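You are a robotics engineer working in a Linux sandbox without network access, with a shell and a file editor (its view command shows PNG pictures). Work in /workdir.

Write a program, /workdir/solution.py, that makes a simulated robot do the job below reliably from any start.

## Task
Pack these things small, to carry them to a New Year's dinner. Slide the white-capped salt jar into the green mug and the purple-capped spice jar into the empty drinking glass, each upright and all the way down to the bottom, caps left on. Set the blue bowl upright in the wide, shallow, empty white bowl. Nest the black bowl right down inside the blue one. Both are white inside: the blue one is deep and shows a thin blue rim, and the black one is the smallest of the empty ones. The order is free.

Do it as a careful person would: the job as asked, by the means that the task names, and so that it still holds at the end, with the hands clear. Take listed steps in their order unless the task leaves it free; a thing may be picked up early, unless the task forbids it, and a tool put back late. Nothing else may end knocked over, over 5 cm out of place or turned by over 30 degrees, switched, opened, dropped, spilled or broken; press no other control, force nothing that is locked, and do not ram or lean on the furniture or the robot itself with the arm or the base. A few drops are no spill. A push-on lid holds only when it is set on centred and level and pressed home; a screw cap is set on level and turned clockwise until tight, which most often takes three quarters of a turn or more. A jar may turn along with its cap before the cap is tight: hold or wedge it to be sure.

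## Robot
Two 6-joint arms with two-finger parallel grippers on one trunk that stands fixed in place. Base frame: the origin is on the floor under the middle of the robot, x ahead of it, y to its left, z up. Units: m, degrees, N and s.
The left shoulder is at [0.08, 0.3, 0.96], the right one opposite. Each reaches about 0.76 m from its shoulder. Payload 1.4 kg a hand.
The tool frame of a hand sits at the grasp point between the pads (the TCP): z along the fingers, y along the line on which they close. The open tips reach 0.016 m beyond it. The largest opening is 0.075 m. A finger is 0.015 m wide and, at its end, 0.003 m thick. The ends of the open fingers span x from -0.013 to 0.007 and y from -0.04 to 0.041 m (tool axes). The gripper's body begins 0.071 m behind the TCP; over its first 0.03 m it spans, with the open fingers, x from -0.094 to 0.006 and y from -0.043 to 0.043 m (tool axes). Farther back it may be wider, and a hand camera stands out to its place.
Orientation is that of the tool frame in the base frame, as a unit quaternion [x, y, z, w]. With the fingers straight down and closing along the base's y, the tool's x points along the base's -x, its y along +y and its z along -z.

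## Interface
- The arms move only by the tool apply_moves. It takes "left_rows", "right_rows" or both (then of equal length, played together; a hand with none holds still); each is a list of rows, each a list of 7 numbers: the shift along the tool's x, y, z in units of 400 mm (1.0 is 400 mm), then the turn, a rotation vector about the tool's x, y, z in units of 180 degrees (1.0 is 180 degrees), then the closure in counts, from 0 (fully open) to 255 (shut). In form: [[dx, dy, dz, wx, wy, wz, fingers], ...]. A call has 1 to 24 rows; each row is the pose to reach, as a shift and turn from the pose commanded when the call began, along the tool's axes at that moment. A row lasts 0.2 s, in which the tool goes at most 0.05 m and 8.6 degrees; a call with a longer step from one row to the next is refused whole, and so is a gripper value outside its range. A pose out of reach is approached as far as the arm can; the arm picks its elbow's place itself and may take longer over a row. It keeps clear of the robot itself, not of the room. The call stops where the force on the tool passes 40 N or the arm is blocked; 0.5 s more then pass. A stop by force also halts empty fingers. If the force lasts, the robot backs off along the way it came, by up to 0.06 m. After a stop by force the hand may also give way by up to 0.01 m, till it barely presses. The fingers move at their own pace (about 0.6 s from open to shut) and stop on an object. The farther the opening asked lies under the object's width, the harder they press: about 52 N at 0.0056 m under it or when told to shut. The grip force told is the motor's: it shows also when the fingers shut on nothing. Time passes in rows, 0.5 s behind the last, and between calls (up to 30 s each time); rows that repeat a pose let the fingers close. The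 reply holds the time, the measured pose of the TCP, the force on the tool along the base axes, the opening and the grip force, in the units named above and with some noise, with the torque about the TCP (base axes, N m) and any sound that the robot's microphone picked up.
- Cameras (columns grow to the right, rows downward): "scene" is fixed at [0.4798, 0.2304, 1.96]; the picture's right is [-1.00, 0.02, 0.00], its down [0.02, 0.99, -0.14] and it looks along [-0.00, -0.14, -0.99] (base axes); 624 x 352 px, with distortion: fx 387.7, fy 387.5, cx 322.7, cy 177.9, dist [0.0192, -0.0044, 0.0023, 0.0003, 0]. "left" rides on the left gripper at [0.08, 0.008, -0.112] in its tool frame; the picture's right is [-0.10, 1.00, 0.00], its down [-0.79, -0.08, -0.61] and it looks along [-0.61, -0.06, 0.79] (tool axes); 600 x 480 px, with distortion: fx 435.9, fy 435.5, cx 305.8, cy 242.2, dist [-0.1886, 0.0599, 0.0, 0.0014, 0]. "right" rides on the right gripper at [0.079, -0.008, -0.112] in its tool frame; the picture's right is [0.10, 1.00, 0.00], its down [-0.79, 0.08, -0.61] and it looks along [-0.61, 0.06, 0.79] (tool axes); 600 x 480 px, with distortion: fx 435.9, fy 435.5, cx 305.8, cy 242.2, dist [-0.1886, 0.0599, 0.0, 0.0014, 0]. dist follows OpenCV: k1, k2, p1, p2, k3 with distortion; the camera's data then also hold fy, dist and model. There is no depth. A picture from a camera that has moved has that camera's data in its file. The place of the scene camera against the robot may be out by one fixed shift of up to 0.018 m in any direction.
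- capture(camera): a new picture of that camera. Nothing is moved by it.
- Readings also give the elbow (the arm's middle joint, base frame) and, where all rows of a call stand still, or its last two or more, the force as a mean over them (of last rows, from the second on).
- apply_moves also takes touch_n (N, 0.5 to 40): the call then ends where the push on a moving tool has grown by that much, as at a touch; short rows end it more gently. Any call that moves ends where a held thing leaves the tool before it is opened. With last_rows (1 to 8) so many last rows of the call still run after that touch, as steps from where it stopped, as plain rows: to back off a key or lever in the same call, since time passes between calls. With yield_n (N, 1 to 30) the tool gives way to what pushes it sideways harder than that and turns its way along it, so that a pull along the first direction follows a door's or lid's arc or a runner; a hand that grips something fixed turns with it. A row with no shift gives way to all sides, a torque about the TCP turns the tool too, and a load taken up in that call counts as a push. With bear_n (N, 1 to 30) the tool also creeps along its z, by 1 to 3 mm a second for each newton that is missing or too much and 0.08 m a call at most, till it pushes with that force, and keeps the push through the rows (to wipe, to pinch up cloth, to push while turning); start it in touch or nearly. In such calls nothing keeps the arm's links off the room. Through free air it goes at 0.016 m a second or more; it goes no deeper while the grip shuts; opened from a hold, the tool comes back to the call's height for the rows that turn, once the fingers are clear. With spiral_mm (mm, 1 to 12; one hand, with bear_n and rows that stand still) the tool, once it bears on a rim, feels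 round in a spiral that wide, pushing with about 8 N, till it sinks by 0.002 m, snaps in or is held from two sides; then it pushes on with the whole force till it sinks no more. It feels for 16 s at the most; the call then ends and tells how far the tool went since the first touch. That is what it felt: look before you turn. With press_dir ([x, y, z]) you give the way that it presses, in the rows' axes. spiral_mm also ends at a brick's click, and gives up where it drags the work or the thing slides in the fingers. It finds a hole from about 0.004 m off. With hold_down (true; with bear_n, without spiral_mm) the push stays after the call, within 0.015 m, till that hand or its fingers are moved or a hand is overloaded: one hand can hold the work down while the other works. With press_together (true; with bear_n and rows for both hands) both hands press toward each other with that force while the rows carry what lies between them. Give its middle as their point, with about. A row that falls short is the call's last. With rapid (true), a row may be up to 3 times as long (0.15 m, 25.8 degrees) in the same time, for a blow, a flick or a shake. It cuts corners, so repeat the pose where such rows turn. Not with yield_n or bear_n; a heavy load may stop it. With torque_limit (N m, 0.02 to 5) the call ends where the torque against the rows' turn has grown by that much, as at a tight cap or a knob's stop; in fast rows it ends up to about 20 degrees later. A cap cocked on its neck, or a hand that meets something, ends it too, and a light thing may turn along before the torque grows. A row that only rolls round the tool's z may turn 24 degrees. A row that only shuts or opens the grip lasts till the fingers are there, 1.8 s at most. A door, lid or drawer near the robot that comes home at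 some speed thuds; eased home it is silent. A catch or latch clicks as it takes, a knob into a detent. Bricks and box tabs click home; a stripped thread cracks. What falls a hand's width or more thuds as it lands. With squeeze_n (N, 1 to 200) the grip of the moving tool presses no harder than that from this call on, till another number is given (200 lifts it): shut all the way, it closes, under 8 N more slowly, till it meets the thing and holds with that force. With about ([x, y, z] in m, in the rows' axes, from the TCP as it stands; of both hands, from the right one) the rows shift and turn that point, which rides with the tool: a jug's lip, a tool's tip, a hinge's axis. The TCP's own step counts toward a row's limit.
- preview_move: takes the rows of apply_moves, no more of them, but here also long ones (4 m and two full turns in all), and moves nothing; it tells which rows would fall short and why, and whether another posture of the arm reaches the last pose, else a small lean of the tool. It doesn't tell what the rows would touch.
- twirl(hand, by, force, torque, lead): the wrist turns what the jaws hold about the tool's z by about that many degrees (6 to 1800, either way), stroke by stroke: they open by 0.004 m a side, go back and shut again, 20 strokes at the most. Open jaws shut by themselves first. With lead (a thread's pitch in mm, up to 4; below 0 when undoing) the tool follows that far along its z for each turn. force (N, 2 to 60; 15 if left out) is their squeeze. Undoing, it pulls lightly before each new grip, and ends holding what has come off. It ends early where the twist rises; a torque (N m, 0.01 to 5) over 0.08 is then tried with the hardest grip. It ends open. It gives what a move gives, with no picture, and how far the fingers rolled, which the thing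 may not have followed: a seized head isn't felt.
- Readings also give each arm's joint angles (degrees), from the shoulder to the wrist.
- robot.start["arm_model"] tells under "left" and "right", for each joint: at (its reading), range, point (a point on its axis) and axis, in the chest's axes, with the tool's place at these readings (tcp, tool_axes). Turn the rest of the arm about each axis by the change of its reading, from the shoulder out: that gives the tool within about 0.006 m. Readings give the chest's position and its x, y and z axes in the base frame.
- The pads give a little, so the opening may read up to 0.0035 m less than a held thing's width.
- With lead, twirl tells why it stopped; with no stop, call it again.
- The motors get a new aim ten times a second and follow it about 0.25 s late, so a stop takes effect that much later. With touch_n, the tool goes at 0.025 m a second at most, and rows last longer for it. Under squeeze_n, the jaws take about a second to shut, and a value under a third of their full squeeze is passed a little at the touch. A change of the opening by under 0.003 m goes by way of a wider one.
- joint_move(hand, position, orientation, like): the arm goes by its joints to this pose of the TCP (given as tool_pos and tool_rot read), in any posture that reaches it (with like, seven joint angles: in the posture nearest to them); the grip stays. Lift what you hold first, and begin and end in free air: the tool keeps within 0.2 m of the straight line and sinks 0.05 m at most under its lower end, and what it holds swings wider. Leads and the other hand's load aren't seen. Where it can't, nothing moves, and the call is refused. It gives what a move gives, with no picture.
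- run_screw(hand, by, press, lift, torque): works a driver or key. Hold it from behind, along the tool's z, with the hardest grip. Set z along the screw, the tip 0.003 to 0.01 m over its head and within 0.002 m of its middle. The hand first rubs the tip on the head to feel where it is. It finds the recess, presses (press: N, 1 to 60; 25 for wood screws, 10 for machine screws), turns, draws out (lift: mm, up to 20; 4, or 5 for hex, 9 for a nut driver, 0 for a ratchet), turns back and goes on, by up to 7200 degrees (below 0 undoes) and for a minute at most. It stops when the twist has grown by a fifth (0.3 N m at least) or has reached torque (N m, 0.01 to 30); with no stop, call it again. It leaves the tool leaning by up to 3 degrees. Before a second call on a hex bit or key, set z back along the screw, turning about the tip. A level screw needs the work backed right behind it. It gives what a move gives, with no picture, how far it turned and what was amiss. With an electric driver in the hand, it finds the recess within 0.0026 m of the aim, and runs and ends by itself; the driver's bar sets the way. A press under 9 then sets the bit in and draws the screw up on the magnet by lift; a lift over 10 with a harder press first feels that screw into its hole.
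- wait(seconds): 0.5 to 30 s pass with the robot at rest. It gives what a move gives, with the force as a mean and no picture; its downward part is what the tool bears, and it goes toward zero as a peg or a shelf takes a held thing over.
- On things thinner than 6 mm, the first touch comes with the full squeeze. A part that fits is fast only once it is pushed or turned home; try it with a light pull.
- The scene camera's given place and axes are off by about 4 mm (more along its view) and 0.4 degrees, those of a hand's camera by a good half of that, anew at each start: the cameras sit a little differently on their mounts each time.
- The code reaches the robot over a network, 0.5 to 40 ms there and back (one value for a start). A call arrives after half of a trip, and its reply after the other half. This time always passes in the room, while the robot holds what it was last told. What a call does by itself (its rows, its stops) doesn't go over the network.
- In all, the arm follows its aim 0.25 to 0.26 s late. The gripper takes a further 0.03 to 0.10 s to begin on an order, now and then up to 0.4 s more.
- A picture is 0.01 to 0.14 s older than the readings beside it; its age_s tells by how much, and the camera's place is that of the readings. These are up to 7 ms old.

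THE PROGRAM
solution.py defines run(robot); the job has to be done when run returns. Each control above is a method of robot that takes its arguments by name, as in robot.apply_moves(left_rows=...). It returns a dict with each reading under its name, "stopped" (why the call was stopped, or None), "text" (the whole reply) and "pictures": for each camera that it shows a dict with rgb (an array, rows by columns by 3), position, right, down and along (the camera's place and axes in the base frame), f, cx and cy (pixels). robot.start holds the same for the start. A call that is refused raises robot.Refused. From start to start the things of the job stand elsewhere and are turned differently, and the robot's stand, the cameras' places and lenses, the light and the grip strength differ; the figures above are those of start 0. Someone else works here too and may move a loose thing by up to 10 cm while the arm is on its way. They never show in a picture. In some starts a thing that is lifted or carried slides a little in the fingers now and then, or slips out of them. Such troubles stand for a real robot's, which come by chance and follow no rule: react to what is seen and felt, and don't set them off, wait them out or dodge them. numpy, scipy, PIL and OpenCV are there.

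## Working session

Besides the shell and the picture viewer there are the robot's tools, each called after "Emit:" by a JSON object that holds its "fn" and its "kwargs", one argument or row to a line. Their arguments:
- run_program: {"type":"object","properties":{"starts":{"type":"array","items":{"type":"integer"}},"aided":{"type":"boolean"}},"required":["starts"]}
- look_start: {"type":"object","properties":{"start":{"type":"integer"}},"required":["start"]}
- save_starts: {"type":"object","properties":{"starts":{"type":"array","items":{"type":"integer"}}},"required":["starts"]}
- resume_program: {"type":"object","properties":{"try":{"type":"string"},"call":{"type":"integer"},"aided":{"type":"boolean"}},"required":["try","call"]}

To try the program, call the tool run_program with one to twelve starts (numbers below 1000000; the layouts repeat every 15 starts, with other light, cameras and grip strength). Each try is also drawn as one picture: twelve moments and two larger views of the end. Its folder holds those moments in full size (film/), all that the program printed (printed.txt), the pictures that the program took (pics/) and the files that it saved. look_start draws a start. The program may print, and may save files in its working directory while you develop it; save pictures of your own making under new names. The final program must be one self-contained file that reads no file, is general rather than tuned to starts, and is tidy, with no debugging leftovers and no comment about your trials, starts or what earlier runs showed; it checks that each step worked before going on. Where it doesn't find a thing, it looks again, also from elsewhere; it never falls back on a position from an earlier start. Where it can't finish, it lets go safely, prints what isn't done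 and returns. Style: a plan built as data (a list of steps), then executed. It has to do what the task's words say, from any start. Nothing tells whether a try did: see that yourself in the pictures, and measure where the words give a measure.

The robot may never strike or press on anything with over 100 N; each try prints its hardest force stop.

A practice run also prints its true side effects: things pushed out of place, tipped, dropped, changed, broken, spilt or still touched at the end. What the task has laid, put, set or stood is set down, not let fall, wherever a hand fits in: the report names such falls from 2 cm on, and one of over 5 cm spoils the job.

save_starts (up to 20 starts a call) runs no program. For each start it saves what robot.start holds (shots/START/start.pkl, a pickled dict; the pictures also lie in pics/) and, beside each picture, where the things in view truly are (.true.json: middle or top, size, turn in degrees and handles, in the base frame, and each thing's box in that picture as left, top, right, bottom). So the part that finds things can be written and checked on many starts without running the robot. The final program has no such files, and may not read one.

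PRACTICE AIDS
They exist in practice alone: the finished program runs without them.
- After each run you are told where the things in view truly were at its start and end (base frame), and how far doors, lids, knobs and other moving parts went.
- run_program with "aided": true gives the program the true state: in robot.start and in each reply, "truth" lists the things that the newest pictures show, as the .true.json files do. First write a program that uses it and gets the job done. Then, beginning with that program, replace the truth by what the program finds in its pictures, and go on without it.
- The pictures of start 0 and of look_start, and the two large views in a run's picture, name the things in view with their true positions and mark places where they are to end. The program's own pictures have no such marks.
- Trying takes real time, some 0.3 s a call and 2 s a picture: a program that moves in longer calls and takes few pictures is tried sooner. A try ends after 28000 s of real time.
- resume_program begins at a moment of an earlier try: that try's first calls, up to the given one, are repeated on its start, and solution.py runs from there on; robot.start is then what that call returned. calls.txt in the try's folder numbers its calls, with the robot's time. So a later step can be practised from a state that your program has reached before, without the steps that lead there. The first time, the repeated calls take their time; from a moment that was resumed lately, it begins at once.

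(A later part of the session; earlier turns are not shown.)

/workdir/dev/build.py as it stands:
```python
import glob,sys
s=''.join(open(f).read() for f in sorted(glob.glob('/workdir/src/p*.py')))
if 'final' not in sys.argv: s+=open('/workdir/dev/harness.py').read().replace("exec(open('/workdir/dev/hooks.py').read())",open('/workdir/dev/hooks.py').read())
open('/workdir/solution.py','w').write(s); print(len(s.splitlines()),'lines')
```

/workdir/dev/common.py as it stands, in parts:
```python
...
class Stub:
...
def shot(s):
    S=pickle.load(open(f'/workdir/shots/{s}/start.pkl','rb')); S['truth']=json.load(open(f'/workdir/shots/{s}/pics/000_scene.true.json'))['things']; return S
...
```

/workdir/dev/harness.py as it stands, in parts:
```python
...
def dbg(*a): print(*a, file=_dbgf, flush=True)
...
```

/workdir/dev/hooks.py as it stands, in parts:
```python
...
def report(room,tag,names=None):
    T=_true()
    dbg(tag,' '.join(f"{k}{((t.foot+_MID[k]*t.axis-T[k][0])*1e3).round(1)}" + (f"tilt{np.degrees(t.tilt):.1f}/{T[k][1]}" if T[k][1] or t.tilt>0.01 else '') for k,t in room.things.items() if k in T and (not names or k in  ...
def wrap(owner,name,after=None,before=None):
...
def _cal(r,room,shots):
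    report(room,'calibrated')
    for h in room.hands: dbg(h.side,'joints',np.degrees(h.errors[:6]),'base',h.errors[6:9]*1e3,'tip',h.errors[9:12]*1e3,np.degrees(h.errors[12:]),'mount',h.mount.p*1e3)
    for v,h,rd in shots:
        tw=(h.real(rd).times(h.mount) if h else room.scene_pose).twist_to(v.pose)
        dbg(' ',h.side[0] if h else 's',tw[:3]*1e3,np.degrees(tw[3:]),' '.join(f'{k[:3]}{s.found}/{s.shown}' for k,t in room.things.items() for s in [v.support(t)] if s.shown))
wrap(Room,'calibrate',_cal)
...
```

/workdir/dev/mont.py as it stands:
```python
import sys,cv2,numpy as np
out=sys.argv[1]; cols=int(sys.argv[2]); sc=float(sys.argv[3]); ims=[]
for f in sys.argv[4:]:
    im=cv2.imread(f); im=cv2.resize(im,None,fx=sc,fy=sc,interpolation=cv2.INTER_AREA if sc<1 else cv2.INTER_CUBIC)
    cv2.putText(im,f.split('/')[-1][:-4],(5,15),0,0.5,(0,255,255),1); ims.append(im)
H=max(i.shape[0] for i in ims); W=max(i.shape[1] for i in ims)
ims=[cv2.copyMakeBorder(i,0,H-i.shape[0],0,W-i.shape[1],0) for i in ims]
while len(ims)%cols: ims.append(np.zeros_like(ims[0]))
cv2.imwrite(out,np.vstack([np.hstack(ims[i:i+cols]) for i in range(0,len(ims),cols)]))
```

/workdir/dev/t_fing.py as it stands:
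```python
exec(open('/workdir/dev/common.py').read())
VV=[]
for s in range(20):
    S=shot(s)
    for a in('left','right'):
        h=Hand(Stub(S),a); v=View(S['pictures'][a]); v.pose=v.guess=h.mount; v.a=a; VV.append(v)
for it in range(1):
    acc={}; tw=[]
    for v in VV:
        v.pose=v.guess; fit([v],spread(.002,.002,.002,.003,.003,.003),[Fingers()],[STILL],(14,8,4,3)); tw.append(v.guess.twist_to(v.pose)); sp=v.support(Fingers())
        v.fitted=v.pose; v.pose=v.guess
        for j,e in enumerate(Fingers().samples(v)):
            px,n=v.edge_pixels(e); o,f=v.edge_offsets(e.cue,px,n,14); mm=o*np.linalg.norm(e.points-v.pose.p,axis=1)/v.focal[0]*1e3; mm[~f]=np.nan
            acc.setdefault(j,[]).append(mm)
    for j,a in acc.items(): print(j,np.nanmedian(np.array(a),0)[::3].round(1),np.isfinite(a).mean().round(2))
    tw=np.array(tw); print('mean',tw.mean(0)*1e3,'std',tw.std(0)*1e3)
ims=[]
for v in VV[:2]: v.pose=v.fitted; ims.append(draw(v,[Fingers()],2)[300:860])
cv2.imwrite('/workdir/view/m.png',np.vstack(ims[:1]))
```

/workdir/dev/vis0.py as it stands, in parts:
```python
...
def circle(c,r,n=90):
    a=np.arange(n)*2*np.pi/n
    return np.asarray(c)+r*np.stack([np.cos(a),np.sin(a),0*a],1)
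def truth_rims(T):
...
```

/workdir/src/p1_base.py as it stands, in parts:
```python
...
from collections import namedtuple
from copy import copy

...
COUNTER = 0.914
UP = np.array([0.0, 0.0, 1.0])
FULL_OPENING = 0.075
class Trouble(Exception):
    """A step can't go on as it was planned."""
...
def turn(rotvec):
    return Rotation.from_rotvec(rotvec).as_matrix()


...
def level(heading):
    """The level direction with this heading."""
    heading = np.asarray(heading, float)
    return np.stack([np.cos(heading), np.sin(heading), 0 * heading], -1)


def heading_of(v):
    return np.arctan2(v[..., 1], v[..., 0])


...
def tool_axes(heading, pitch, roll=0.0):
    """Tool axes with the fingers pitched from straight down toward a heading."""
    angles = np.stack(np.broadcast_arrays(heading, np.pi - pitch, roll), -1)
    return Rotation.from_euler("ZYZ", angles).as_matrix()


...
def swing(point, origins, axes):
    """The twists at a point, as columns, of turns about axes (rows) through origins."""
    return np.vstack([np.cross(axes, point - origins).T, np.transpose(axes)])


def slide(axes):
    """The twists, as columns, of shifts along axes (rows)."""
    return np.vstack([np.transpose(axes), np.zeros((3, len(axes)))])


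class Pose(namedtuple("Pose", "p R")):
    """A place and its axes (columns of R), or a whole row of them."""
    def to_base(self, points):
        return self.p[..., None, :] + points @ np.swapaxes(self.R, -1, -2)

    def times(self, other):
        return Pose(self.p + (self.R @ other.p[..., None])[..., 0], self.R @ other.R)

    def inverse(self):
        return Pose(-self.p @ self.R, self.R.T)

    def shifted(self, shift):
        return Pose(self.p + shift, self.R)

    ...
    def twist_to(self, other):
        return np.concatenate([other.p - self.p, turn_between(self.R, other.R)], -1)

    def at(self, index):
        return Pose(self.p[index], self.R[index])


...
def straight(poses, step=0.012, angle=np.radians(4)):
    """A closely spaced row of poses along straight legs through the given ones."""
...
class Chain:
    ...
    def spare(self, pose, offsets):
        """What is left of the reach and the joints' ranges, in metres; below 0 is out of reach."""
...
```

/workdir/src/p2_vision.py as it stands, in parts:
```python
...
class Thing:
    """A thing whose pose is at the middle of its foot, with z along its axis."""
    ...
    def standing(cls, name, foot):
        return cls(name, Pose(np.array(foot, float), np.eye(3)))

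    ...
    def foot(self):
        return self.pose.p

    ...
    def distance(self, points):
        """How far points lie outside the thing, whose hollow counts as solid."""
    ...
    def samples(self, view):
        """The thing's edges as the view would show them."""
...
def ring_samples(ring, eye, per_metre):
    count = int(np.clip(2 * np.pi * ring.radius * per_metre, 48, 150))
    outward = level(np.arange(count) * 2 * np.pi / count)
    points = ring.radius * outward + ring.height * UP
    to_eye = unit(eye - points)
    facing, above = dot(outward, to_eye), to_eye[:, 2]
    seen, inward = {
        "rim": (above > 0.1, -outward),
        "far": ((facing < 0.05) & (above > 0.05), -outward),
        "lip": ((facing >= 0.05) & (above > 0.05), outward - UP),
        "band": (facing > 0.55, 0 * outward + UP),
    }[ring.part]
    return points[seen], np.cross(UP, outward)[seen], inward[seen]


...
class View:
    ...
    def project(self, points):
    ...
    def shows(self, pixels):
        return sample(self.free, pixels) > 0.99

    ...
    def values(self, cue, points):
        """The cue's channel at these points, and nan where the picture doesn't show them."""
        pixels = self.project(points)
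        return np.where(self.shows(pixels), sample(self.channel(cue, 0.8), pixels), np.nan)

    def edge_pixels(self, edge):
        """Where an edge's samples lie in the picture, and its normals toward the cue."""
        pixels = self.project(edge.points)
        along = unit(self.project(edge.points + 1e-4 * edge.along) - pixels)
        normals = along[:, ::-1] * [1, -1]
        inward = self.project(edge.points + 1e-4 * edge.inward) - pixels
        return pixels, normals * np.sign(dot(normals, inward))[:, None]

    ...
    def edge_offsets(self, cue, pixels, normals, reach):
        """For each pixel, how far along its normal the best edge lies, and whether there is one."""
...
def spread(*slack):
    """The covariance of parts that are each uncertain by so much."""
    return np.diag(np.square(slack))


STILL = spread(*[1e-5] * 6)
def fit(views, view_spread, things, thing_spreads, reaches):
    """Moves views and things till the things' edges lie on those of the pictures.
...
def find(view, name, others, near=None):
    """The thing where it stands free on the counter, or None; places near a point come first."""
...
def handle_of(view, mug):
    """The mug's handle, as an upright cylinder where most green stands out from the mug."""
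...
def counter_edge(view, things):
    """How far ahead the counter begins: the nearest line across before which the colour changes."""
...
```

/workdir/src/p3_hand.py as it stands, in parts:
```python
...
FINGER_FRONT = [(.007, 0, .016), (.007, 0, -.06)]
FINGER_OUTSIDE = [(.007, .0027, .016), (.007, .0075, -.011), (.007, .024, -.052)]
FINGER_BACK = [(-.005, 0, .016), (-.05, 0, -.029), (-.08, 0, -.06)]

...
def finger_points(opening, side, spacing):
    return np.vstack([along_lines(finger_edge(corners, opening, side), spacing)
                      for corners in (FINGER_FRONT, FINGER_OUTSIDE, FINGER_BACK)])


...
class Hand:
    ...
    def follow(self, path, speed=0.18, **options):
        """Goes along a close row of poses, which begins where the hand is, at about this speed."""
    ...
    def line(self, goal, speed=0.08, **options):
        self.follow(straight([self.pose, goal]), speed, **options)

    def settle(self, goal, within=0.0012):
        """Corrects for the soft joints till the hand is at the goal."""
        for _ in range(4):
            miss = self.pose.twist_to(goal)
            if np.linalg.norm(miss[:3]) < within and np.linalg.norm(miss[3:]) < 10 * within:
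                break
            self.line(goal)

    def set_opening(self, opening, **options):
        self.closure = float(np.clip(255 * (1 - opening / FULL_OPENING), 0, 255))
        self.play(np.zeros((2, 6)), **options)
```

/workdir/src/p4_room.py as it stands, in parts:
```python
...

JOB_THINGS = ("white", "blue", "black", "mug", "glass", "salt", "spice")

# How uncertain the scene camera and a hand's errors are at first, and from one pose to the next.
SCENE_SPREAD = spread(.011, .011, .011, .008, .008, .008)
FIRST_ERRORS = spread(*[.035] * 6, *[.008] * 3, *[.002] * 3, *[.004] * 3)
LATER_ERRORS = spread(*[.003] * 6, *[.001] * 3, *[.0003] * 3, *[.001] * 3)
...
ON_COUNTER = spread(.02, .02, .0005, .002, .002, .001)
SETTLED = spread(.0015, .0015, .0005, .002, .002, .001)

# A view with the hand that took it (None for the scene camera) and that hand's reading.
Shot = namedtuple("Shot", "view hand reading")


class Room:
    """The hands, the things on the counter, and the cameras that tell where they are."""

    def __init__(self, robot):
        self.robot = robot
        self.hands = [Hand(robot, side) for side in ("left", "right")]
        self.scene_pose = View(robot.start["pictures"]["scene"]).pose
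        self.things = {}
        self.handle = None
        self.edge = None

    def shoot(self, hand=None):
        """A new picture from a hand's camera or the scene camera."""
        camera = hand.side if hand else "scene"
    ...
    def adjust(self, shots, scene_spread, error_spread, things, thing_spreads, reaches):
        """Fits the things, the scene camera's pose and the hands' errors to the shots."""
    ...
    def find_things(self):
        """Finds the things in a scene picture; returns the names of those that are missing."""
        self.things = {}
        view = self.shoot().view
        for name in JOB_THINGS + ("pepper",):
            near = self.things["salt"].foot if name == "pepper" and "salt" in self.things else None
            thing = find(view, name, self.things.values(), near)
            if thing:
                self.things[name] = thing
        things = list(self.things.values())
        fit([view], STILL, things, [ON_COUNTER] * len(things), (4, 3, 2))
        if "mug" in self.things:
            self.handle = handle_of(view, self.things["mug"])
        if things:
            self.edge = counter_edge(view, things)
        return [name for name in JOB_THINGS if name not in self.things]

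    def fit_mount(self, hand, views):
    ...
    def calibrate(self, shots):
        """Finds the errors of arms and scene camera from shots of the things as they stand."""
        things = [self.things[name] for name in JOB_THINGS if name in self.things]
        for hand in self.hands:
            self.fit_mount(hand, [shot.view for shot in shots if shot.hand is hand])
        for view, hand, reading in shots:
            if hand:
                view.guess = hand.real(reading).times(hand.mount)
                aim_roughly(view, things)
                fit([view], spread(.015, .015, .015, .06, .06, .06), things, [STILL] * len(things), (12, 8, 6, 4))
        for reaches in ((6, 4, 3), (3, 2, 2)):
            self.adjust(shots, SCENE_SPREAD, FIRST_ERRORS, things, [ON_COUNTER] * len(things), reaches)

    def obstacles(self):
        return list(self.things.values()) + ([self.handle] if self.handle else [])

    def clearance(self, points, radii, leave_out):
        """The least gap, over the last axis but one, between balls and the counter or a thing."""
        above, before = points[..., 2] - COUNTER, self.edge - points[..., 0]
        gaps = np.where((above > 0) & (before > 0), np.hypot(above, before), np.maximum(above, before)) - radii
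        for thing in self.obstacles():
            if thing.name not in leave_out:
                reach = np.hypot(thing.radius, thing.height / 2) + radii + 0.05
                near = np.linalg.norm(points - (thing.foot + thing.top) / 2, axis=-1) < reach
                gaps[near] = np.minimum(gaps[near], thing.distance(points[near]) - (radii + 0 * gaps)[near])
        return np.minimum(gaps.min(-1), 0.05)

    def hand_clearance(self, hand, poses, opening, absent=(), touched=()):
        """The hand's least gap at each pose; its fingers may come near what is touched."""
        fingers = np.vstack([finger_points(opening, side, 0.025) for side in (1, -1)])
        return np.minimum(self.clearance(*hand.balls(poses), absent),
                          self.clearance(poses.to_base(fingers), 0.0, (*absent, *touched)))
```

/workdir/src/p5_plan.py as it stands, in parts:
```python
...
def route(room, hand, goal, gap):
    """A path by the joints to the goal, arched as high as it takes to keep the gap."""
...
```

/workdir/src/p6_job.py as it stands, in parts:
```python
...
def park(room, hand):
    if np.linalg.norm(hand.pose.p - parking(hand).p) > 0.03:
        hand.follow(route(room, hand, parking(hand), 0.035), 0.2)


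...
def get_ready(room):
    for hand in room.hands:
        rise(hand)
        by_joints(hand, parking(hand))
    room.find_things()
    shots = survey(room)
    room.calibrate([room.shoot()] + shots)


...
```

View /workdir/view/m.png

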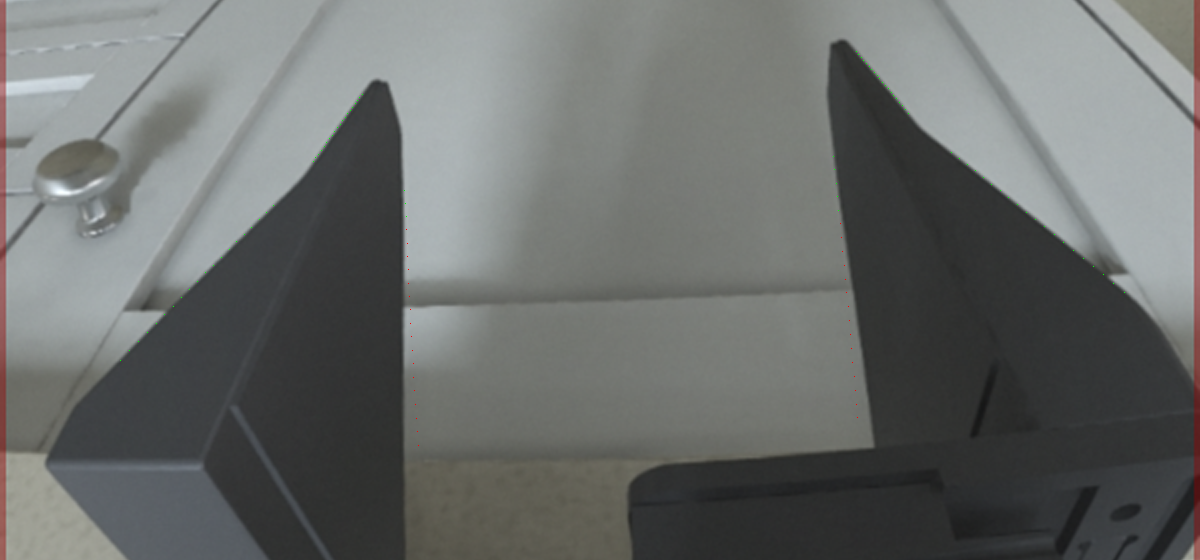

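```bash
cd /workdir && python3 - <<'E'
s=open('src/p3_hand.py').read()
s=s.replace("FINGER_OUTSIDE = [(.007, .0027, .016), (.007, .0075, -.011), (.007, .024, -.052)]","FINGER_OUTSIDE = [(.007, .0024, .016), (.007, .007, -.011), (.007, .0237, -.052)]")
s=s.replace("FINGER_BACK = [(-.005, 0, .016), (-.05, 0, -.029), (-.08, 0, -.06)]","FINGER_BACK = [(-.005, 0, .016), (-.05, .003, -.029), (-.08, .003, -.06)]")
open('src/p3_hand.py','w').write(s)
s=open('src/p2_vision.py').read()
s=s.replace('"lip": ((facing >= 0.05)','"lip": ((facing > 0.1)')
open('src/p2_vision.py','w').write(s)
E
python3 dev/t_fing.py | tail -1
cat >> src/p5_plan.py <<'E'


# How far the fingers reach down a bowl's wall, or their front edges down a cap.
GRIP_DEPTH = {"blue": 0.028, "black": 0.021, "salt": 0.011, "spice": 0.013}
# Pairs of leans in degrees, at the top and at the bottom of a way down. They lengthen the reach.
JAR_LEANS = [(0, 0), (4, 0), (8, 0), (12, 0), (12, 2), (14, 4)]
BOWL_LEANS = [(0, 0), (10, 0), (20, 0), (30, 0)]
ENOUGH = 0.008
PLENTY = 0.025

# A way is a row of tool poses from above down to where a thing rests.
Way = namedtuple("Way", "merit poses")
# A move takes a thing by a hold, which is the tool's pose in the thing's axes, to a foot point.
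Move = namedtuple("Move", "merit hand hold foot container")


def holds(thing):
    """All holds on a thing, each with its fingers pointing along the thing's x."""
    depth = GRIP_DEPTH[thing.name]
    if thing.is_jar:
        R = tool_axes(0.0, np.radians(np.arange(36, 92, 3)))
        return Pose((thing.height - depth) * UP - R @ [0.007, 0, 0.008], R)
    radii, heights = np.array(thing.shape.outline).T
    slope = np.arctan2(thing.radius - np.interp(thing.height - depth, heights, radii), depth)
    R = tool_axes(0.0, slope, np.radians([90, -90]))
    return Pose([0.002 - thing.radius, 0, thing.height] + R @ [0.008, 0, depth - 0.016], R)


def release_opening(thing):
    """An opening that just frees the thing."""
    return 2 * thing.radius + 0.005 if thing.is_jar else 0.014


def hang(thing, hold, container):
    """How far above a container's floor the fingers have to stop, to stay off its rim."""
    if not (container and thing.is_jar):
        return 0.0
    points = hold.to_base(finger_points(release_opening(thing), 1, 0.002))
    over_rim = np.hypot(points[..., 0], points[..., 1]) > container.radius - 0.006
    below = container.height - container.shape.floor + 0.002 - points[..., 2]
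    return np.max(below * over_rim)


def way_down(room, hand, thing, hold, foot, container=None, picking=False):
    """The best way for a hand to come down, with this hold, to a thing that rests at foot."""
    depth = container.height - container.shape.floor if container else 0.0
    low = hang(thing, hold, container)
    rises = np.linspace(depth + 0.025 if container else 0.05, low, 4)
    leans = np.radians(JAR_LEANS if thing.is_jar else BOWL_LEANS)
    headings = np.radians(np.arange(-180, 180, 7.5))
    bearing = hand.bearing(foot)
    lean = np.linspace(leans[:, 0], leans[:, 1], len(rises), axis=-1)
    tipping = turn(-lean.reshape(-1, 1) * level(bearing + np.pi / 2)).reshape(*lean.shape, 3, 3)
    pivots = np.maximum(depth - rises, 0)[:, None] / 2 * UP
    feet = foot + rises[:, None] * UP + pivots - (tipping @ pivots[..., None])[..., 0]
    spun = turn((bearing + headings)[:, None] * UP)[:, None, None]
    poses = Pose(feet, tipping @ spun).times(hold)
    poses = Pose(poses.p.reshape(-1, len(rises), 3), poses.R.reshape(-1, len(rises), 3, 3))
    cost = (0.001 * np.abs(headings)[:, None] + leans @ [0.012, 0.06]).ravel() + 0.2 * low
    merit = np.minimum(hand.spare(poses).min(1), PLENTY)
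    usable = merit > 0
    if usable.any():
        opening = FULL_OPENING if picking else release_opening(thing)
        own = [thing.name]
        gaps = room.hand_clearance(hand, poses.at(usable), opening, [] if picking else own,
                                   own + ([container.name, "handle", "white"] if container else []))
        merit[usable] = np.minimum(merit[usable], gaps.min(1))
    best = np.argmax(np.where(merit < ENOUGH, merit - 1, merit - cost))
    return Way(merit[best] if merit[best] < ENOUGH else max(merit[best] - cost[best], ENOUGH), poses.at(best))


def merits(room, thing, foot, container=None, picking=False):
    """The merit of the best way down to foot, for each hand and each hold."""
    every = holds(thing)
    return np.array([[way_down(room, hand, thing, every.at(index), foot, container, picking).merit
                      for index in range(len(every.p))] for hand in room.hands])


def best_move(room, thing, picks, places, foot, container):
    merit = np.minimum(picks, places)
    hand, index = np.unravel_index(np.argmax(merit + 0.05 * (picks + places)), merit.shape)
    return Move(merit[hand, index], room.hands[hand], holds(thing).at(index), foot, container)


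def floor_of(container):
    return container.foot + container.shape.floor * UP


def next_move(room, thing, container):
    """The move that brings a thing into its container, or else to a spot from which one does."""
    picks = merits(room, thing, thing.foot, picking=True)
    places = merits(room, thing, floor_of(container), container)
    move = best_move(room, thing, picks, places, floor_of(container), container)
    if move.merit >= 1.5 * ENOUGH or min(picks.max(), places.max()) < ENOUGH:
        return move
    for spot in room.free_spots(thing):
        first = best_move(room, thing, picks, merits(room, thing, spot), spot, None)
        if first.merit > move.merit:
            moved = Thing.standing(thing.name, spot)
            with room.supposing([moved]):
                second = np.minimum(merits(room, moved, spot, picking=True), places).max()
            relay = first._replace(merit=min(first.merit, second))
            if relay.merit > max(move.merit + 0.004 * (move.container is not None and move.merit >= ENOUGH), ENOUGH - 1e-9):
                move = relay
    return move
E
python3 - <<'E'
s=open('/workdir/src/p4_room.py').read()
s=s.replace('''        self.edge = None

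''','''        self.edge = None
        self.bowl_places = []

''',1)
s+='''
    def free_spots(self, thing):
        """Places for the thing on the counter where a bowl once stood and nothing stands now."""
        spots = []
        for bowl in self.bowl_places:
            for ahead in np.arange(self.edge + thing.shape.outline[0][0] + 0.025, bowl.foot[0] + 0.06, 0.045):
                for aside in (-0.045, 0.0, 0.045):
                    spot = np.array([ahead, bowl.foot[1] + aside, COUNTER])
                    skin = spot + thing.skin() + 0.05 * UP * (thing.skin()[:, 2:] == 0)
                    if (np.linalg.norm(spot - bowl.foot) < bowl.radius + 0.01
                            and self.clearance(skin, 0.0, [thing.name]) > 0.02):
                        spots.append(spot)
        return spots

    @contextmanager
    def supposing(self, things):
        """Has the room hold these things for a while in place of the real ones."""
        real = self.things
        self.things = {**real, **{thing.name: thing for thing in things}}
        try:
            yield
        finally:
            self.things = real
'''
open('/workdir/src/p4_room.py','w').write(s)
E
sed -i 's/^from copy import copy$/from contextlib import contextmanager\nfrom copy import copy/' src/p1_base.py
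cat > dev/t_plan.py <<'E'
exec(open('/workdir/dev/common.py').read())
def world(s):
    S=shot(s); r=Room(Stub(S))
    for k,(c,_) in truth_rims(S['truth']).items(): r.things[k]=Thing.standing(k,[c[0],c[1],COUNTER])
    m=[t for t in S['truth'] if t['name']=='mug'][0]; r.handle=Thing.standing('handle',r.things['mug'].foot+0.06*level(np.radians(m['yaw'])))
    r.things['pepper']=Thing.standing('pepper',r.things['salt'].foot+[.06,-.075,0]); r.edge=r.things['salt'].foot[0]-0.265
    r.bowl_places=[copy(r.things[k]) for k in('blue','black')]; return r
def pitch(h): return np.degrees(np.arccos(-h.R[2,2]))
if __name__=='__main__':
  for s in map(int,sys.argv[1:]):
    r=world(s); o=''; t0=time.time()
    for a,b in(('spice','glass'),('blue','white'),('black','blue'),('salt','mug')):
        for leg in range(2):
            t=r.things[a]; m=next_move(r,t,r.things[b]); o+=f" | {a} {m.hand.side[0]} {m.merit*1e3:.0f}"+(f" p{pitch(m.hold):.0f} h{hang(t,m.hold,m.container)*1e3:.0f}" if t.is_jar else '')+('' if m.container else f' via{m.foot[:2]}')
            r.things[a]=Thing.standing(a,m.foot)
            if m.container: break
    print(s,o,f'{time.time()-t0:.0f}s',flush=True)
E
(python3 dev/t_plan.py 0 1 2 3 4 5 6 7 > /tmp/a.txt 2>&1 &  python3 dev/t_plan.py 8 9 10 11 12 13 14 > /tmp/b.txt 2>&1; wait); cat /tmp/a.txt /tmp/b.txt
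```

```text
mean [ 0.37 -0.03 -0.01 -0.34  0.01  0.2 ] std [1.75 1.17 2.38 2.36 1.27 1.48]
0  | spice l 22 p54 h-0 | blue r 25 | black l 23 | salt r 19 p60 h0 via[ 0.45 -0.21] | salt l 19 p78 h18 11s
1  | spice l 22 p72 h0 | blue l 25 | black l 23 | salt r 15 p63 h0 via[ 0.45 -0.12] | salt l 15 p81 h18 11s
2  | spice l 25 p69 h-0 | blue r 25 | black l -19 | salt r 19 p72 h17 1s
3  | spice l 21 p54 h-0 | blue r 25 | black l 23 | salt r 12 p57 h0 via[ 0.45 -0.33] | salt r 12 p84 h18 9s
4  | spice l 13 p57 h-0 | blue r 25 | black l 23 | salt r 14 p72 h17 1s
5  | spice l 21 p72 h0 | blue l 25 | black l 23 | salt r 8 p63 h0 via[ 0.45 -0.18] | salt l 8 p81 h18 24s
6  | spice l 18 p57 h-0 | blue l 23 | black l 23 | salt r 14 p75 h18 1s
7  | spice l 24 p60 h-0 | blue l 25 | black l 23 | salt r 14 p75 h18 1s
8  | spice l 23 p72 h0 | blue r 25 | black l 23 | salt r 8 p57 h0 via[ 0.45 -0.24] | salt r 8 p84 h18 18s
9  | spice l 23 p72 h0 | blue r 25 | black l -5 | salt r 14 p75 h18 1s
10  | spice l 24 p69 h-0 | blue r 25 | black l 1 | salt r 8 p72 h17 10s
11  | spice l 23 p72 h0 | blue l 25 | black l 23 | salt l 13 p75 h18 1s
12  | spice l 20 p63 h-0 | blue r 25 | black l 2 | salt r 8 p75 h18 10s
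13  | spice l 24 p69 h-0 | blue r 25 | black l 23 | salt r 14 p72 h17 1s
14  | spice l 2 p78 h2 | blue r 25 | black l -19 | salt r 8 p66 h0 via[ 0.5  -0.29] | salt r 8 p84 h18 17s
```

```bash
cd /workdir
python3 - <<'E'
s=open('src/p5_plan.py').read()
a=s.index('    radii, heights = np.array(thing.shape.outline).T\n    slope'); b=s.index('def release_opening')
s=s[:a]+'''    radii, heights = np.array(thing.shape.outline).T
    slope = np.arctan2(thing.radius - np.interp(thing.height - depth, heights, radii), depth)
    down_wall = tool_axes(0.0, slope)[:, 2]
    slants = np.radians([0, 22, 45] * 2)
    R = tool_axes(0.0, slope, np.radians([90] * 3 + [-90] * 3)) @ turn(-slants[:, None] * [0, 1, 0])
    mid_finger = np.radians(22.5)
    pads = [0.001, 0, 0.016] - (depth / 2 / np.cos(slants - mid_finger))[:, None] * [
        np.sin(mid_finger), 0, np.cos(mid_finger)]
    on_wall = [0.002 - thing.radius, 0, thing.height] + depth / 2 * down_wall
    return Pose(on_wall - (R @ pads[..., None])[..., 0], R)


'''+s[b:]
s=s.replace('"""All holds on a thing, each with its fingers pointing along the thing\'s x."""','"""All holds on a thing: a jar by its cap at any pitch, a bowl by its rim at a few slants."""')
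s=s.replace('''    headings = np.radians(np.arange(-180, 180, 7.5))
    bearing = hand.bearing(foot)
''','''    swerves = np.radians(np.arange(-180, 180, 7.5))
    bearing = hand.bearing(foot)
''')
s=s.replace("spun = turn((bearing + headings)[:, None] * UP)[:, None, None]","spun = turn((bearing + swerves - heading_of(hold.R[:, 2]))[:, None] * UP)[:, None, None]")
s=s.replace("(0.001 * np.abs(headings)[:, None] + leans @ [0.012, 0.06]).ravel() + 0.2 * low","(0.001 * np.abs(swerves)[:, None] + leans @ [0.012, 0.04]).ravel() + 0.03 * low")
s=s.replace("if move.merit >= 1.5 * ENOUGH or","if move.merit >= ENOUGH + 0.002 or")
s=s.replace("            if relay.merit > max(move.merit + 0.004 * (move.container is not None and move.merit >= ENOUGH), ENOUGH - 1e-9):\n                move = relay\n","            move = max(move, relay, key=lambda option: option.merit + 0.003 * bool(option.container))\n")
open('src/p5_plan.py','w').write(s)

s=open('src/p4_room.py').read()
s=s.replace('''SETTLED = spread(.0015, .0015, .0005, .002, .002, .001)
''','''SETTLED = spread(.0015, .0015, .0005, .002, .002, .001)
IN_CONTAINER = spread(.01, .01, .001, .02, .02, .001)
# The same for a held thing, in tool axes.
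IN_HAND = spread(.003, .001, .003, .04, .08, .03)
''')
s=s.replace('''        self.bowl_places = []
''','''        self.bowl_places = []
        self.lost = set()
''')
s=s.replace('''        if things:
            self.edge = counter_edge(view, things)
''','''        if things:
            self.edge = counter_edge(view, things)
        self.bowl_places = [copy(self.things[name]) for name in ("blue", "black") if name in self.things]
''')
s=s.replace('''        things = [self.things[name] for name in JOB_THINGS if name in self.things]
        for hand in self.hands:
            self.fit_mount''','''        scene = self.shoot()
        moved = self.track(scene.view)
        things = [self.things[name] for name in JOB_THINGS if name not in moved]
        shots = [scene] + shots
        for hand in self.hands:
            self.fit_mount''')
s=s.replace('''            self.adjust(shots, SCENE_SPREAD, FIRST_ERRORS, things, [ON_COUNTER] * len(things), reaches)
''','''            self.adjust(shots, SCENE_SPREAD, FIRST_ERRORS, things, [ON_COUNTER] * len(things), reaches)
        rest = [thing for thing in self.things.values() if thing not in things]
        scene.view.guess = scene.view.pose
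        fit([scene.view], STILL, rest, [ON_COUNTER] * len(rest), (8, 5, 3, 2))
        self.handle = handle_of(scene.view, self.things["mug"])
        self.edge = counter_edge(scene.view, list(self.things.values()))

    def loose_things(self):
        held = [hand.held for hand in self.hands]
        return [thing for thing in self.things.values() if thing not in held]

    def container_of(self, thing):
        """The innermost other thing whose hollow holds this one's foot."""
        around = [other for other in self.loose_things() if not other.is_jar and other.radius > thing.radius
                  and other.distance(thing.foot + 0.002 * UP) < 0 and other.name not in self.lost]
        return min(around, key=lambda other: other.radius, default=None)

    def places_to_try(self, view, thing):
        """Feet at which a thing that has moved may be, with their spreads."""
        yield thing.foot, IN_CONTAINER if self.container_of(thing) else ON_COUNTER
        if thing.name in GOALS:
            yield floor_of(self.things[GOALS[thing.name]]), IN_CONTAINER
        others = [other for other in self.loose_things() if other is not thing and other.name not in self.lost
                  and self.container_of(other) is not thing]
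        found = find(view, thing.name, others, thing.foot)
        if found:
            yield found.foot, ON_COUNTER

    def track(self, view):
        """Follows the things in a scene view; returns the names of those that have moved or are lost."""
        moved = set()
        for thing in self.loose_things():
            support = view.support(thing)
            if thing.name not in self.lost and (support.confirms or support.shown < 14):
                continue
            for foot, foot_spread in self.places_to_try(view, thing):
                trial = Thing.standing(thing.name, foot)
                fit([view], STILL, [trial], [foot_spread], (5, 3, 2))
                if view.support(trial).confirms:
                    if np.linalg.norm(trial.foot - thing.foot) > 0.004:
                        moved.add(thing.name)
                    thing.pose = trial.pose
                    self.lost.discard(thing.name)
                    break
            else:
                if support.denies:
                    self.lost.add(thing.name)
        if "mug" in moved:
            self.handle = handle_of(view, self.things["mug"])
        return moved | self.lost

    def look(self, hand=None):
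        """Brings the things up to date from the scene camera, and with a hand's camera that hand too.

        Returns the names of the things that have moved or are lost.
        """
        shots = [self.shoot()] + ([self.shoot(hand)] if hand else [])
        moved = self.track(shots[0].view)
        things = [thing for thing in self.loose_things() if thing.name not in self.lost]
        spreads = [IN_CONTAINER / 25 if self.container_of(thing) else SETTLED for thing in things]
        if hand and hand.held:
            pose = hand.pose
            motions = np.hstack([slide(pose.R.T), swing(hand.held.foot, pose.p, pose.R.T)])
            things.append(hand.held)
            spreads.append(motions @ IN_HAND @ motions.T)
        self.adjust(shots, STILL, LATER_ERRORS, things, spreads, (10, 6, 4, 3) if hand else (3, 2))
        if hand and hand.held:
            hand.grip = hand.pose.inverse().times(hand.held.pose)
        self.shots = shots
        return moved
''')
s=s.replace('''JOB_THINGS = ("white", "blue", "black", "mug", "glass", "salt", "spice")
''','''JOB_THINGS = ("white", "blue", "black", "mug", "glass", "salt", "spice")
GOALS = {"spice": "glass", "blue": "white", "black": "blue", "salt": "mug"}
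''')
s=s.replace('''class Room:''','''def floor_of(container):
    return container.foot + container.shape.floor * UP


class Room:''')
open('src/p4_room.py','w').write(s)
s=open('src/p5_plan.py').read()
s=s.replace('''def floor_of(container):
    return container.foot + container.shape.floor * UP


''','')
open('src/p5_plan.py','w').write(s)

s=open('src/p6_job.py').read()
a=s.index('    room.calibrate(')
s=s[:a]+'''    room.calibrate(shots)


def pick(room, hand, thing, hold):
    """Takes hold of a thing and lifts it a little."""
    way = way_down(room, hand, thing, hold, thing.foot, picking=True).poses
    planned = thing.foot
    hand.follow(route(room, hand, way.at(0), 0.02))
    for stage in (0, -1):
        hand.settle(way.at(stage).shifted(thing.foot - planned), 0.002)
        if thing.name in room.look(hand):
            raise Trouble(f"the {thing.shape.label} has moved")
    way = way.shifted(thing.foot - planned)
    hand.settle(way.at(-1))
    hand.set_opening(0.0, squeeze_n=50)
    hand.held, hand.grip = thing, hold.inverse()
    hand.follow(straight([hand.pose] + [way.at(stage) for stage in (2, 1, 0)]), 0.05)
    room.look(hand)


def place(room, hand, spot, container):
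    """Sets the held thing down in a container, or else on a spot, and draws the hand away."""
    thing = hand.held

    def planned():
        foot = floor_of(container) if container else spot
        return way_down(room, hand, thing, hand.grip.inverse(), foot, container).poses

    hand.follow(route(room, hand, planned().at(0), 0.025), 0.12)
    hand.settle(planned().at(0), 0.002)
    room.look(hand)
    way = planned()
    hand.settle(way.at(0))
    hand.follow(straight([hand.pose, way.at(1), way.at(2), way.at(3).shifted(0.006 * UP)]), 0.04)
    hand.settle(way.at(3).shifted(0.006 * UP))
    room.look(hand)
    hanging = hang(thing, hand.grip.inverse(), container) > 0
    hand.line(way.at(3).shifted(-0.004 * UP * (not hanging)), 0.02)
    room.look(hand)
    hand.held = None
    hand.set_opening(release_opening(thing))
    thing.pose = Pose(floor_of(container) if container else spot, np.eye(3))
    out = hand.pose.shifted(0.025 * UP if thing.is_jar else -0.03 * hand.pose.R[:, 2])
    hand.follow(straight([hand.pose, out]), 0.04)
    hand.set_opening(FULL_OPENING)
    park(room, hand)
    room.look()


def run(robot):
    room = Room(robot)
    get_ready(room)
    for name, goal in GOALS.items():
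        for attempt in range(3):
            thing, container = room.things[name], room.things[goal]
            move = next_move(room, thing, container)
            if move.merit < ENOUGH:
                print("no way for", name)
                break
            try:
                pick(room, move.hand, thing, move.hold)
            except Trouble as trouble:
                print(trouble)
                move.hand.line(move.hand.pose.shifted(0.03 * UP))
                park(room, move.hand)
                room.look()
                continue
            place(room, move.hand, move.foot, move.container)
            if move.container:
                break
'''
open('src/p6_job.py','w').write(s)
E
cat >> dev/hooks.py <<'E'
def _before_look(room,hand=None):
    room._p0=hand.pose if hand else None; room._g0=hand.grip if hand and hand.held else None
def _look(r,room,hand=None):
    report(room,f'LOOK moved={r}')
    o=''
    if hand:
        tw=room._p0.twist_to(hand.pose); o+=f' hand corr {tw[:3]*1e3} {np.degrees(tw[3:])}'
        if room._g0: tw=room._g0.twist_to(hand.grip); o+=f' grip corr {tw[:3]*1e3} {np.degrees(tw[3:])}'
    dbg('   ',o,' || '.join(' '.join(f'{k[:3]}{s.found}/{s.shown}' for k,t in room.things.items() for s in [v.support(t)] if s.shown) for v,_,_ in room.shots))
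    for v,h,_ in room.shots:
        im=v.rgb.copy(); im[v.free==0]=im[v.free==0]*0.7+[50,0,0]; sc=1 if h else 2
        im=cv2.resize(im.clip(0,255).astype(np.uint8),None,fx=sc,fy=sc,interpolation=cv2.INTER_CUBIC)
        for t in room.things.values():
            for e in t.samples(v):
                px,n=v.edge_pixels(e); of,f=v.edge_offsets(e.cue,px,n,3); f&=np.abs(of)<1.3
                for p,ok in zip(px[v.shows(px)],f[v.shows(px)]): cv2.circle(im,tuple(((p+.5)*sc-.5).round().astype(int).tolist()),1,(0,255,0) if ok else (255,0,0),-1)
        if not h:
            c=((v.project(np.mean([t.foot for t in room.things.values()],0))+.5)*sc).astype(int); im=cv2.getRectSubPix(im,(600,480),tuple(map(float,c)))
        cv2.imwrite(f"look{len(TAP.log):03d}{'h' if h else 's'}.jpg",im[...,::-1],[1,88])
wrap(Room,'look',_look,_before_look)
wrap(Hand,'settle',lambda r,h,goal,*a:dbg('    settled',(h.pose.twist_to(goal)[:3]*1e3).round(1),np.degrees(h.pose.twist_to(goal)[3:]).round(1)))
wrap(globals(),'next_move',lambda m,room,t,c:dbg('MOVE',t.name,m.hand.side,'merit',round(m.merit*1e3),'pitch',np.degrees(np.arccos(-m.hold.R[2,2])).round(),m.container and m.container.name,m.foot))
for _n in('pick','place'): wrap(globals(),_n,before=lambda *a,_n=_n:dbg('==',_n))
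E
(python3 dev/t_plan.py 0 1 2 3 4 5 6 7 > /tmp/a.txt 2>&1 &  python3 dev/t_plan.py 8 9 10 11 12 13 14 > /tmp/b.txt 2>&1; wait); cat /tmp/a.txt /tmp/b.txt; python3 dev/build.py
```

```text
0  | spice l 22 p54 h-0 | blue l 25 | black l 25 | salt r 22 p60 h0 via[ 0.45 -0.21] | salt l 22 p78 h18 12s
1  | spice l 22 p72 h0 | blue l 25 | black l 25 | salt l 12 p75 h18 1s
2  | spice l 25 p69 h-0 | blue r 25 | black l 23 | salt r 22 p72 h17 1s
3  | spice l 21 p54 h-0 | blue r 25 | black l 25 | salt r 15 p57 h0 via[ 0.45 -0.33] | salt r 15 p78 h18 8s
4  | spice l 13 p57 h-0 | blue r 25 | black l 25 | salt r 18 p72 h17 1s
5  | spice l 21 p72 h0 | blue l 25 | black l 25 | salt r 8 p63 h0 via[ 0.45 -0.18] | salt l 8 p81 h18 27s
6  | spice l 18 p57 h-0 | blue l 25 | black l 25 | salt r 14 p75 h18 1s
7  | spice l 24 p60 h-0 | blue l 25 | black l 25 | salt r 17 p72 h17 1s
8  | spice l 23 p72 h0 | blue l 25 | black l 25 | salt r 8 p57 h0 via[ 0.45 -0.24] | salt r 8 p84 h18 19s
9  | spice l 23 p72 h0 | blue r 25 | black l 23 | salt r 14 p72 h17 1s
10  | spice l 24 p69 h-0 | blue r 25 | black l 23 | salt r 15 p54 h0 via[ 0.45 -0.43] | salt r 15 p84 h18 11s
11  | spice l 23 p72 h0 | blue l 25 | black l 25 | salt l 13 p75 h18 1s
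12  | spice l 20 p63 h-0 | blue r 25 | black l 23 | salt r 12 p54 h0 via[ 0.45 -0.36] | salt r 12 p84 h18 11s
13  | spice l 24 p69 h-0 | blue r 25 | black l 25 | salt r 19 p72 h17 1s
14  | spice l 2 p78 h2 | blue r 25 | black l 23 | salt r 8 p66 h0 via[ 0.5  -0.29] | salt r 8 p84 h18 18s
1412 lines
```

Emit:
{"fn": "run_program", "kwargs": {
  "starts": [2],
  "aided": true
}}

```text
start 2: the program ran to its end; ended at 100 s after 61 calls; force stops 0; side effects: none; picture: runs/007_start2/film.png
truly, at the start (base frame, m): coarse salt jar middle [0.665, -0.29, 0.954], turned -90.0 degrees; mug middle [0.714, -0.156, 0.961], turned -159.0 degrees; garlic powder jar middle [0.704, 0.131, 0.957], turned -4.0 degrees; tumbler middle [0.635, 0.268, 0.96], turned -2.0 degrees; noodle bowl middle [0.52, -0.37, 0.956], turned 89.0 degrees; pasta bowl middle [0.497, -0.101, 0.936], turned -84.0 degrees; cereal bowl middle [0.469, 0.215, 0.948], turned 168.0 degrees; top drawer middle [0.628, -0.349, 0.784], slid to 0.0 (shut 0.0, open 0.475); coarse salt cap middle [0.665, -0.29, 0.989], turned -90.0 degrees; second drawer middle [0.628, -0.349, 0.639], slid to 0.0 (shut 0.0, open 0.475); pan cupboard door middle [0.429, 0.141, 0.513], turned to 0.0 degrees (shut 0.0, open 108.0); black pepper jar middle [0.725, -0.365, 0.957], turned -70.0 degrees; black pepper cap middle [0.725, -0.365, 0.995], turned -70.0 degrees; garlic powder cap middle [0.704, 0.131, 0.995], turned -4.0 degrees
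truly, at the end (base frame, m): coarse salt jar middle [0.665, -0.29, 0.954], turned -90.0 degrees; mug middle [0.714, -0.156, 0.961], turned -159.0 degrees; garlic powder jar middle [0.689, 0.18, 0.957], turned -22.0 degrees; tumbler middle [0.635, 0.268, 0.96], turned -2.0 degrees; noodle bowl middle [0.52, -0.37, 0.956], turned 89.0 degrees; pasta bowl middle [0.497, -0.101, 0.936], turned -84.0 degrees; cereal bowl middle [0.469, 0.215, 0.948], turned 168.0 degrees; garlic powder cap middle [0.689, 0.18, 0.995], turned -22.0 degrees; pot holder middle [0.803, 0.283, 0.917], its own corners [[0.702, 0.375, 0.917], [0.71, 0.188, 0.917], [0.897, 0.194, 0.917], [0.89, 0.381, 0.917]], 100% lying open; mouldy onion middle [0.982, 0.308, 0.949], turned -62.0 degrees
truly, parts that move: top drawer slides from 0 (shut) to 475 (open) mm: 0 at the start, 0 to 0 on the way, 0 at the end; second drawer slides from 0 (shut) to 475 (open) mm: 0 at the start, 0 to 0 on the way, 0 at the end; pan cupboard door turns from 0 (shut) to 108 (open) degrees: 0 at the start, 0 to 0 on the way, 0 at the end; rear left burner knob turns from 0 (shut) to 150 (open) degrees: 0 at the start, 0 to 0 on the way, 0 at the end; pepper mill crank turns from 0 (shut) to 360 (open) degrees: 0 at the start, 0 to 0 on the way, 0 at the end; kitchen scale tare button slides from 0 (shut) to 2 (open) mm: -0 at the start, -0 to -0 on the way, -0 at the end
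CRASH 285, in place
    hand.follow(route(room, hand, planned().at(0), 0.025), 0.12)
    ~~~~~~~~~~~^^^^^^^^^^^^^^^^^^^^^^^^^^^^^^^^^^^^^^^^^^^^^^^^^
  File "solution.py", line 804, in follow
    raise Trouble(f"the {self.side} arm was stopped: {stopped}")
<run_path>.Trouble: the left arm was stopped: stopped in row 9 (left hand): the held thing left the tool; the commanded pose is now the measured one
```

```bash
cd /workdir && sed -n '/^calibrated/,$p' runs/007_start2/debug.txt | grep -vE "^  [lrs] |capture|File|\^\^|~~" | cut -c1-260; python3 dev/mont.py view/m.png 3 1 runs/007_start2/look*h.jpg runs/007_start2/look*s.jpg
```

```text
calibrated white[-2.7  1.   1.3] blue[-1.8 -0.4  0.5] black[-3.8  0.5  0.3] mug[-0.5  0.3  0.4] glass[-3.5  1.1 -0.1] salt[-1.1 -0.2 -0.6] spice[-2.   1.2 -0.1]
left joints [-0.25 -0.4   0.85  0.62  1.03 -0.69] base [ 1.53 -0.39 -4.25] tip [-1.38 -0.74 -2.74] [ 0.14 -0.24 -0.  ] mount [  78.18    6.41 -112.86]
right joints [ 0.61  0.26  0.38 -1.04 -2.19 -1.72] base [-6.39  4.61  2.62] tip [-0.73  0.16 -1.89] [-0.18 -0.25 -0.02] mount [  77.55   -5.83 -110.21]
MOVE spice left merit 25 pitch 69.0 glass [0.63 0.27 0.93]
== pick
  #47 l n22 t87 d[   5.98 -570.26  158.74] p[ 697.1  133.9 1055.1] F[-5.4, 2.8, -1.7] w75.0 g0.1   
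  #48 l n3 t88 d[-1.64 -1.29  3.83] p[ 702.8  132.3 1058.4] F[-13.9, 4.5, -5.1] w75.0 g0.1   
  #49 l n3 t89 d[ 3.45  0.3  -0.41] p[ 702.   132.4 1056.9] F[1.4, 0.4, 2.5] w75.0 g0.0   
    settled [-0.8  0.2 -1.6] [0.3 0.1 0.1]
LOOK moved=set() white[-2.5  0.9  1.3] blue[-1.8 -0.6  0.5] black[-3.9  0.6  0.3] mug[-0.4  1.   0.4] glass[-3.5  1.1 -0.1] salt[-1.6  0.  -0.6] spice[-4.   0.7 -0.1]
     hand corr [1.64 1.92 0.09] [ 0.   -0.05  0.17] whi83/85 blu55/73 bla2/6 mug30/45 sal30/30 pep28/28 || spi108/115
  #52 l n6 t91 d[49.87 -2.2  14.12] p[698.  130.3 988.1] F[2.7, 0.3, 1.3] w75.0 g0.0   
  #53 l n4 t92 d[-15.88  -0.17  -6.41] p[696.9 130.7 999.3] F[1.6, 0.5, -1.7] w75.0 g0.1   
  #54 l n3 t93 d[-5.94 -0.65 -1.09] p[ 698.1  130.2 1005.1] F[1.8, -0.6, -1.8] w75.0 g0.0   
    settled [-0.1 -0.2  0.1] [-0.3  0.  -0.1]
LOOK moved=set() white[-2.5  0.9  1.3] blue[-1.8 -0.6  0.5] black[-3.9  0.6  0.3] mug[-0.3  1.2  0.4] glass[-3.2  0.8 -0.1] salt[-1.6  0.1 -0.6] spice[-3.8  0.7 -0.1]
     hand corr [ 0.98  0.36 -0.05] [-0.02 -0.04  0.04] whi83/85 blu55/73 bla0/1 mug30/45 gla21/22 sal30/30 spi10/15 pep28/28 || spi92/160
    settled [-0.8 -0.6  0.2] [-0.2  0.1 -0.1]
  #57 l n2 t96 d[0. 0. 0.] p[ 698.1  129.7 1005.9] F[0.4, 0.4, -0.7] w37.5 g54.6 {'squeeze_n': 50}  
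  #58 l n7 t98 d[-45.95   0.2  -18.25] p[ 695.3  131.  1054.9] F[-3.1, 2.0, -3.3] w37.5 g54.6   
LOOK moved=set() white[-2.5  0.8  1.4] blue[-1.8 -0.6  0.4] black[-4.   0.6  0.3] mug[-0.3  1.4  0.4] glass[-3.2  0.8 -0.1] salt[-1.7  0.1 -0.7] spice[1.3 0.4 1.1]tilt1.6/0
     hand corr [-0.35  0.57 -0.46] [0.04 0.06 0.04] grip corr [-3.04 -2.05  4.88] [ 0.61 -1.8  -0.69] whi83/85 blu55/73 bla2/5 mug30/45 sal30/30 spi0/10 pep28/28 || spi84/136
== place
  #61 l n10 t100 d[-38.34 139.78 -88.82] p[ 650.5  230.9 1145. ] F[-9.9, 0.4, -6.4] w0.0 g42.7  stopped in row 9 (left hand): the held thing left the tool; the commanded pose is now the measured one 
Traceback (most recent call last):
<run_path>.Trouble: the left arm was stopped: stopped in row 9 (left hand): the held thing left the tool; the commanded pose is now the measured one

cpu 12.656948599
```

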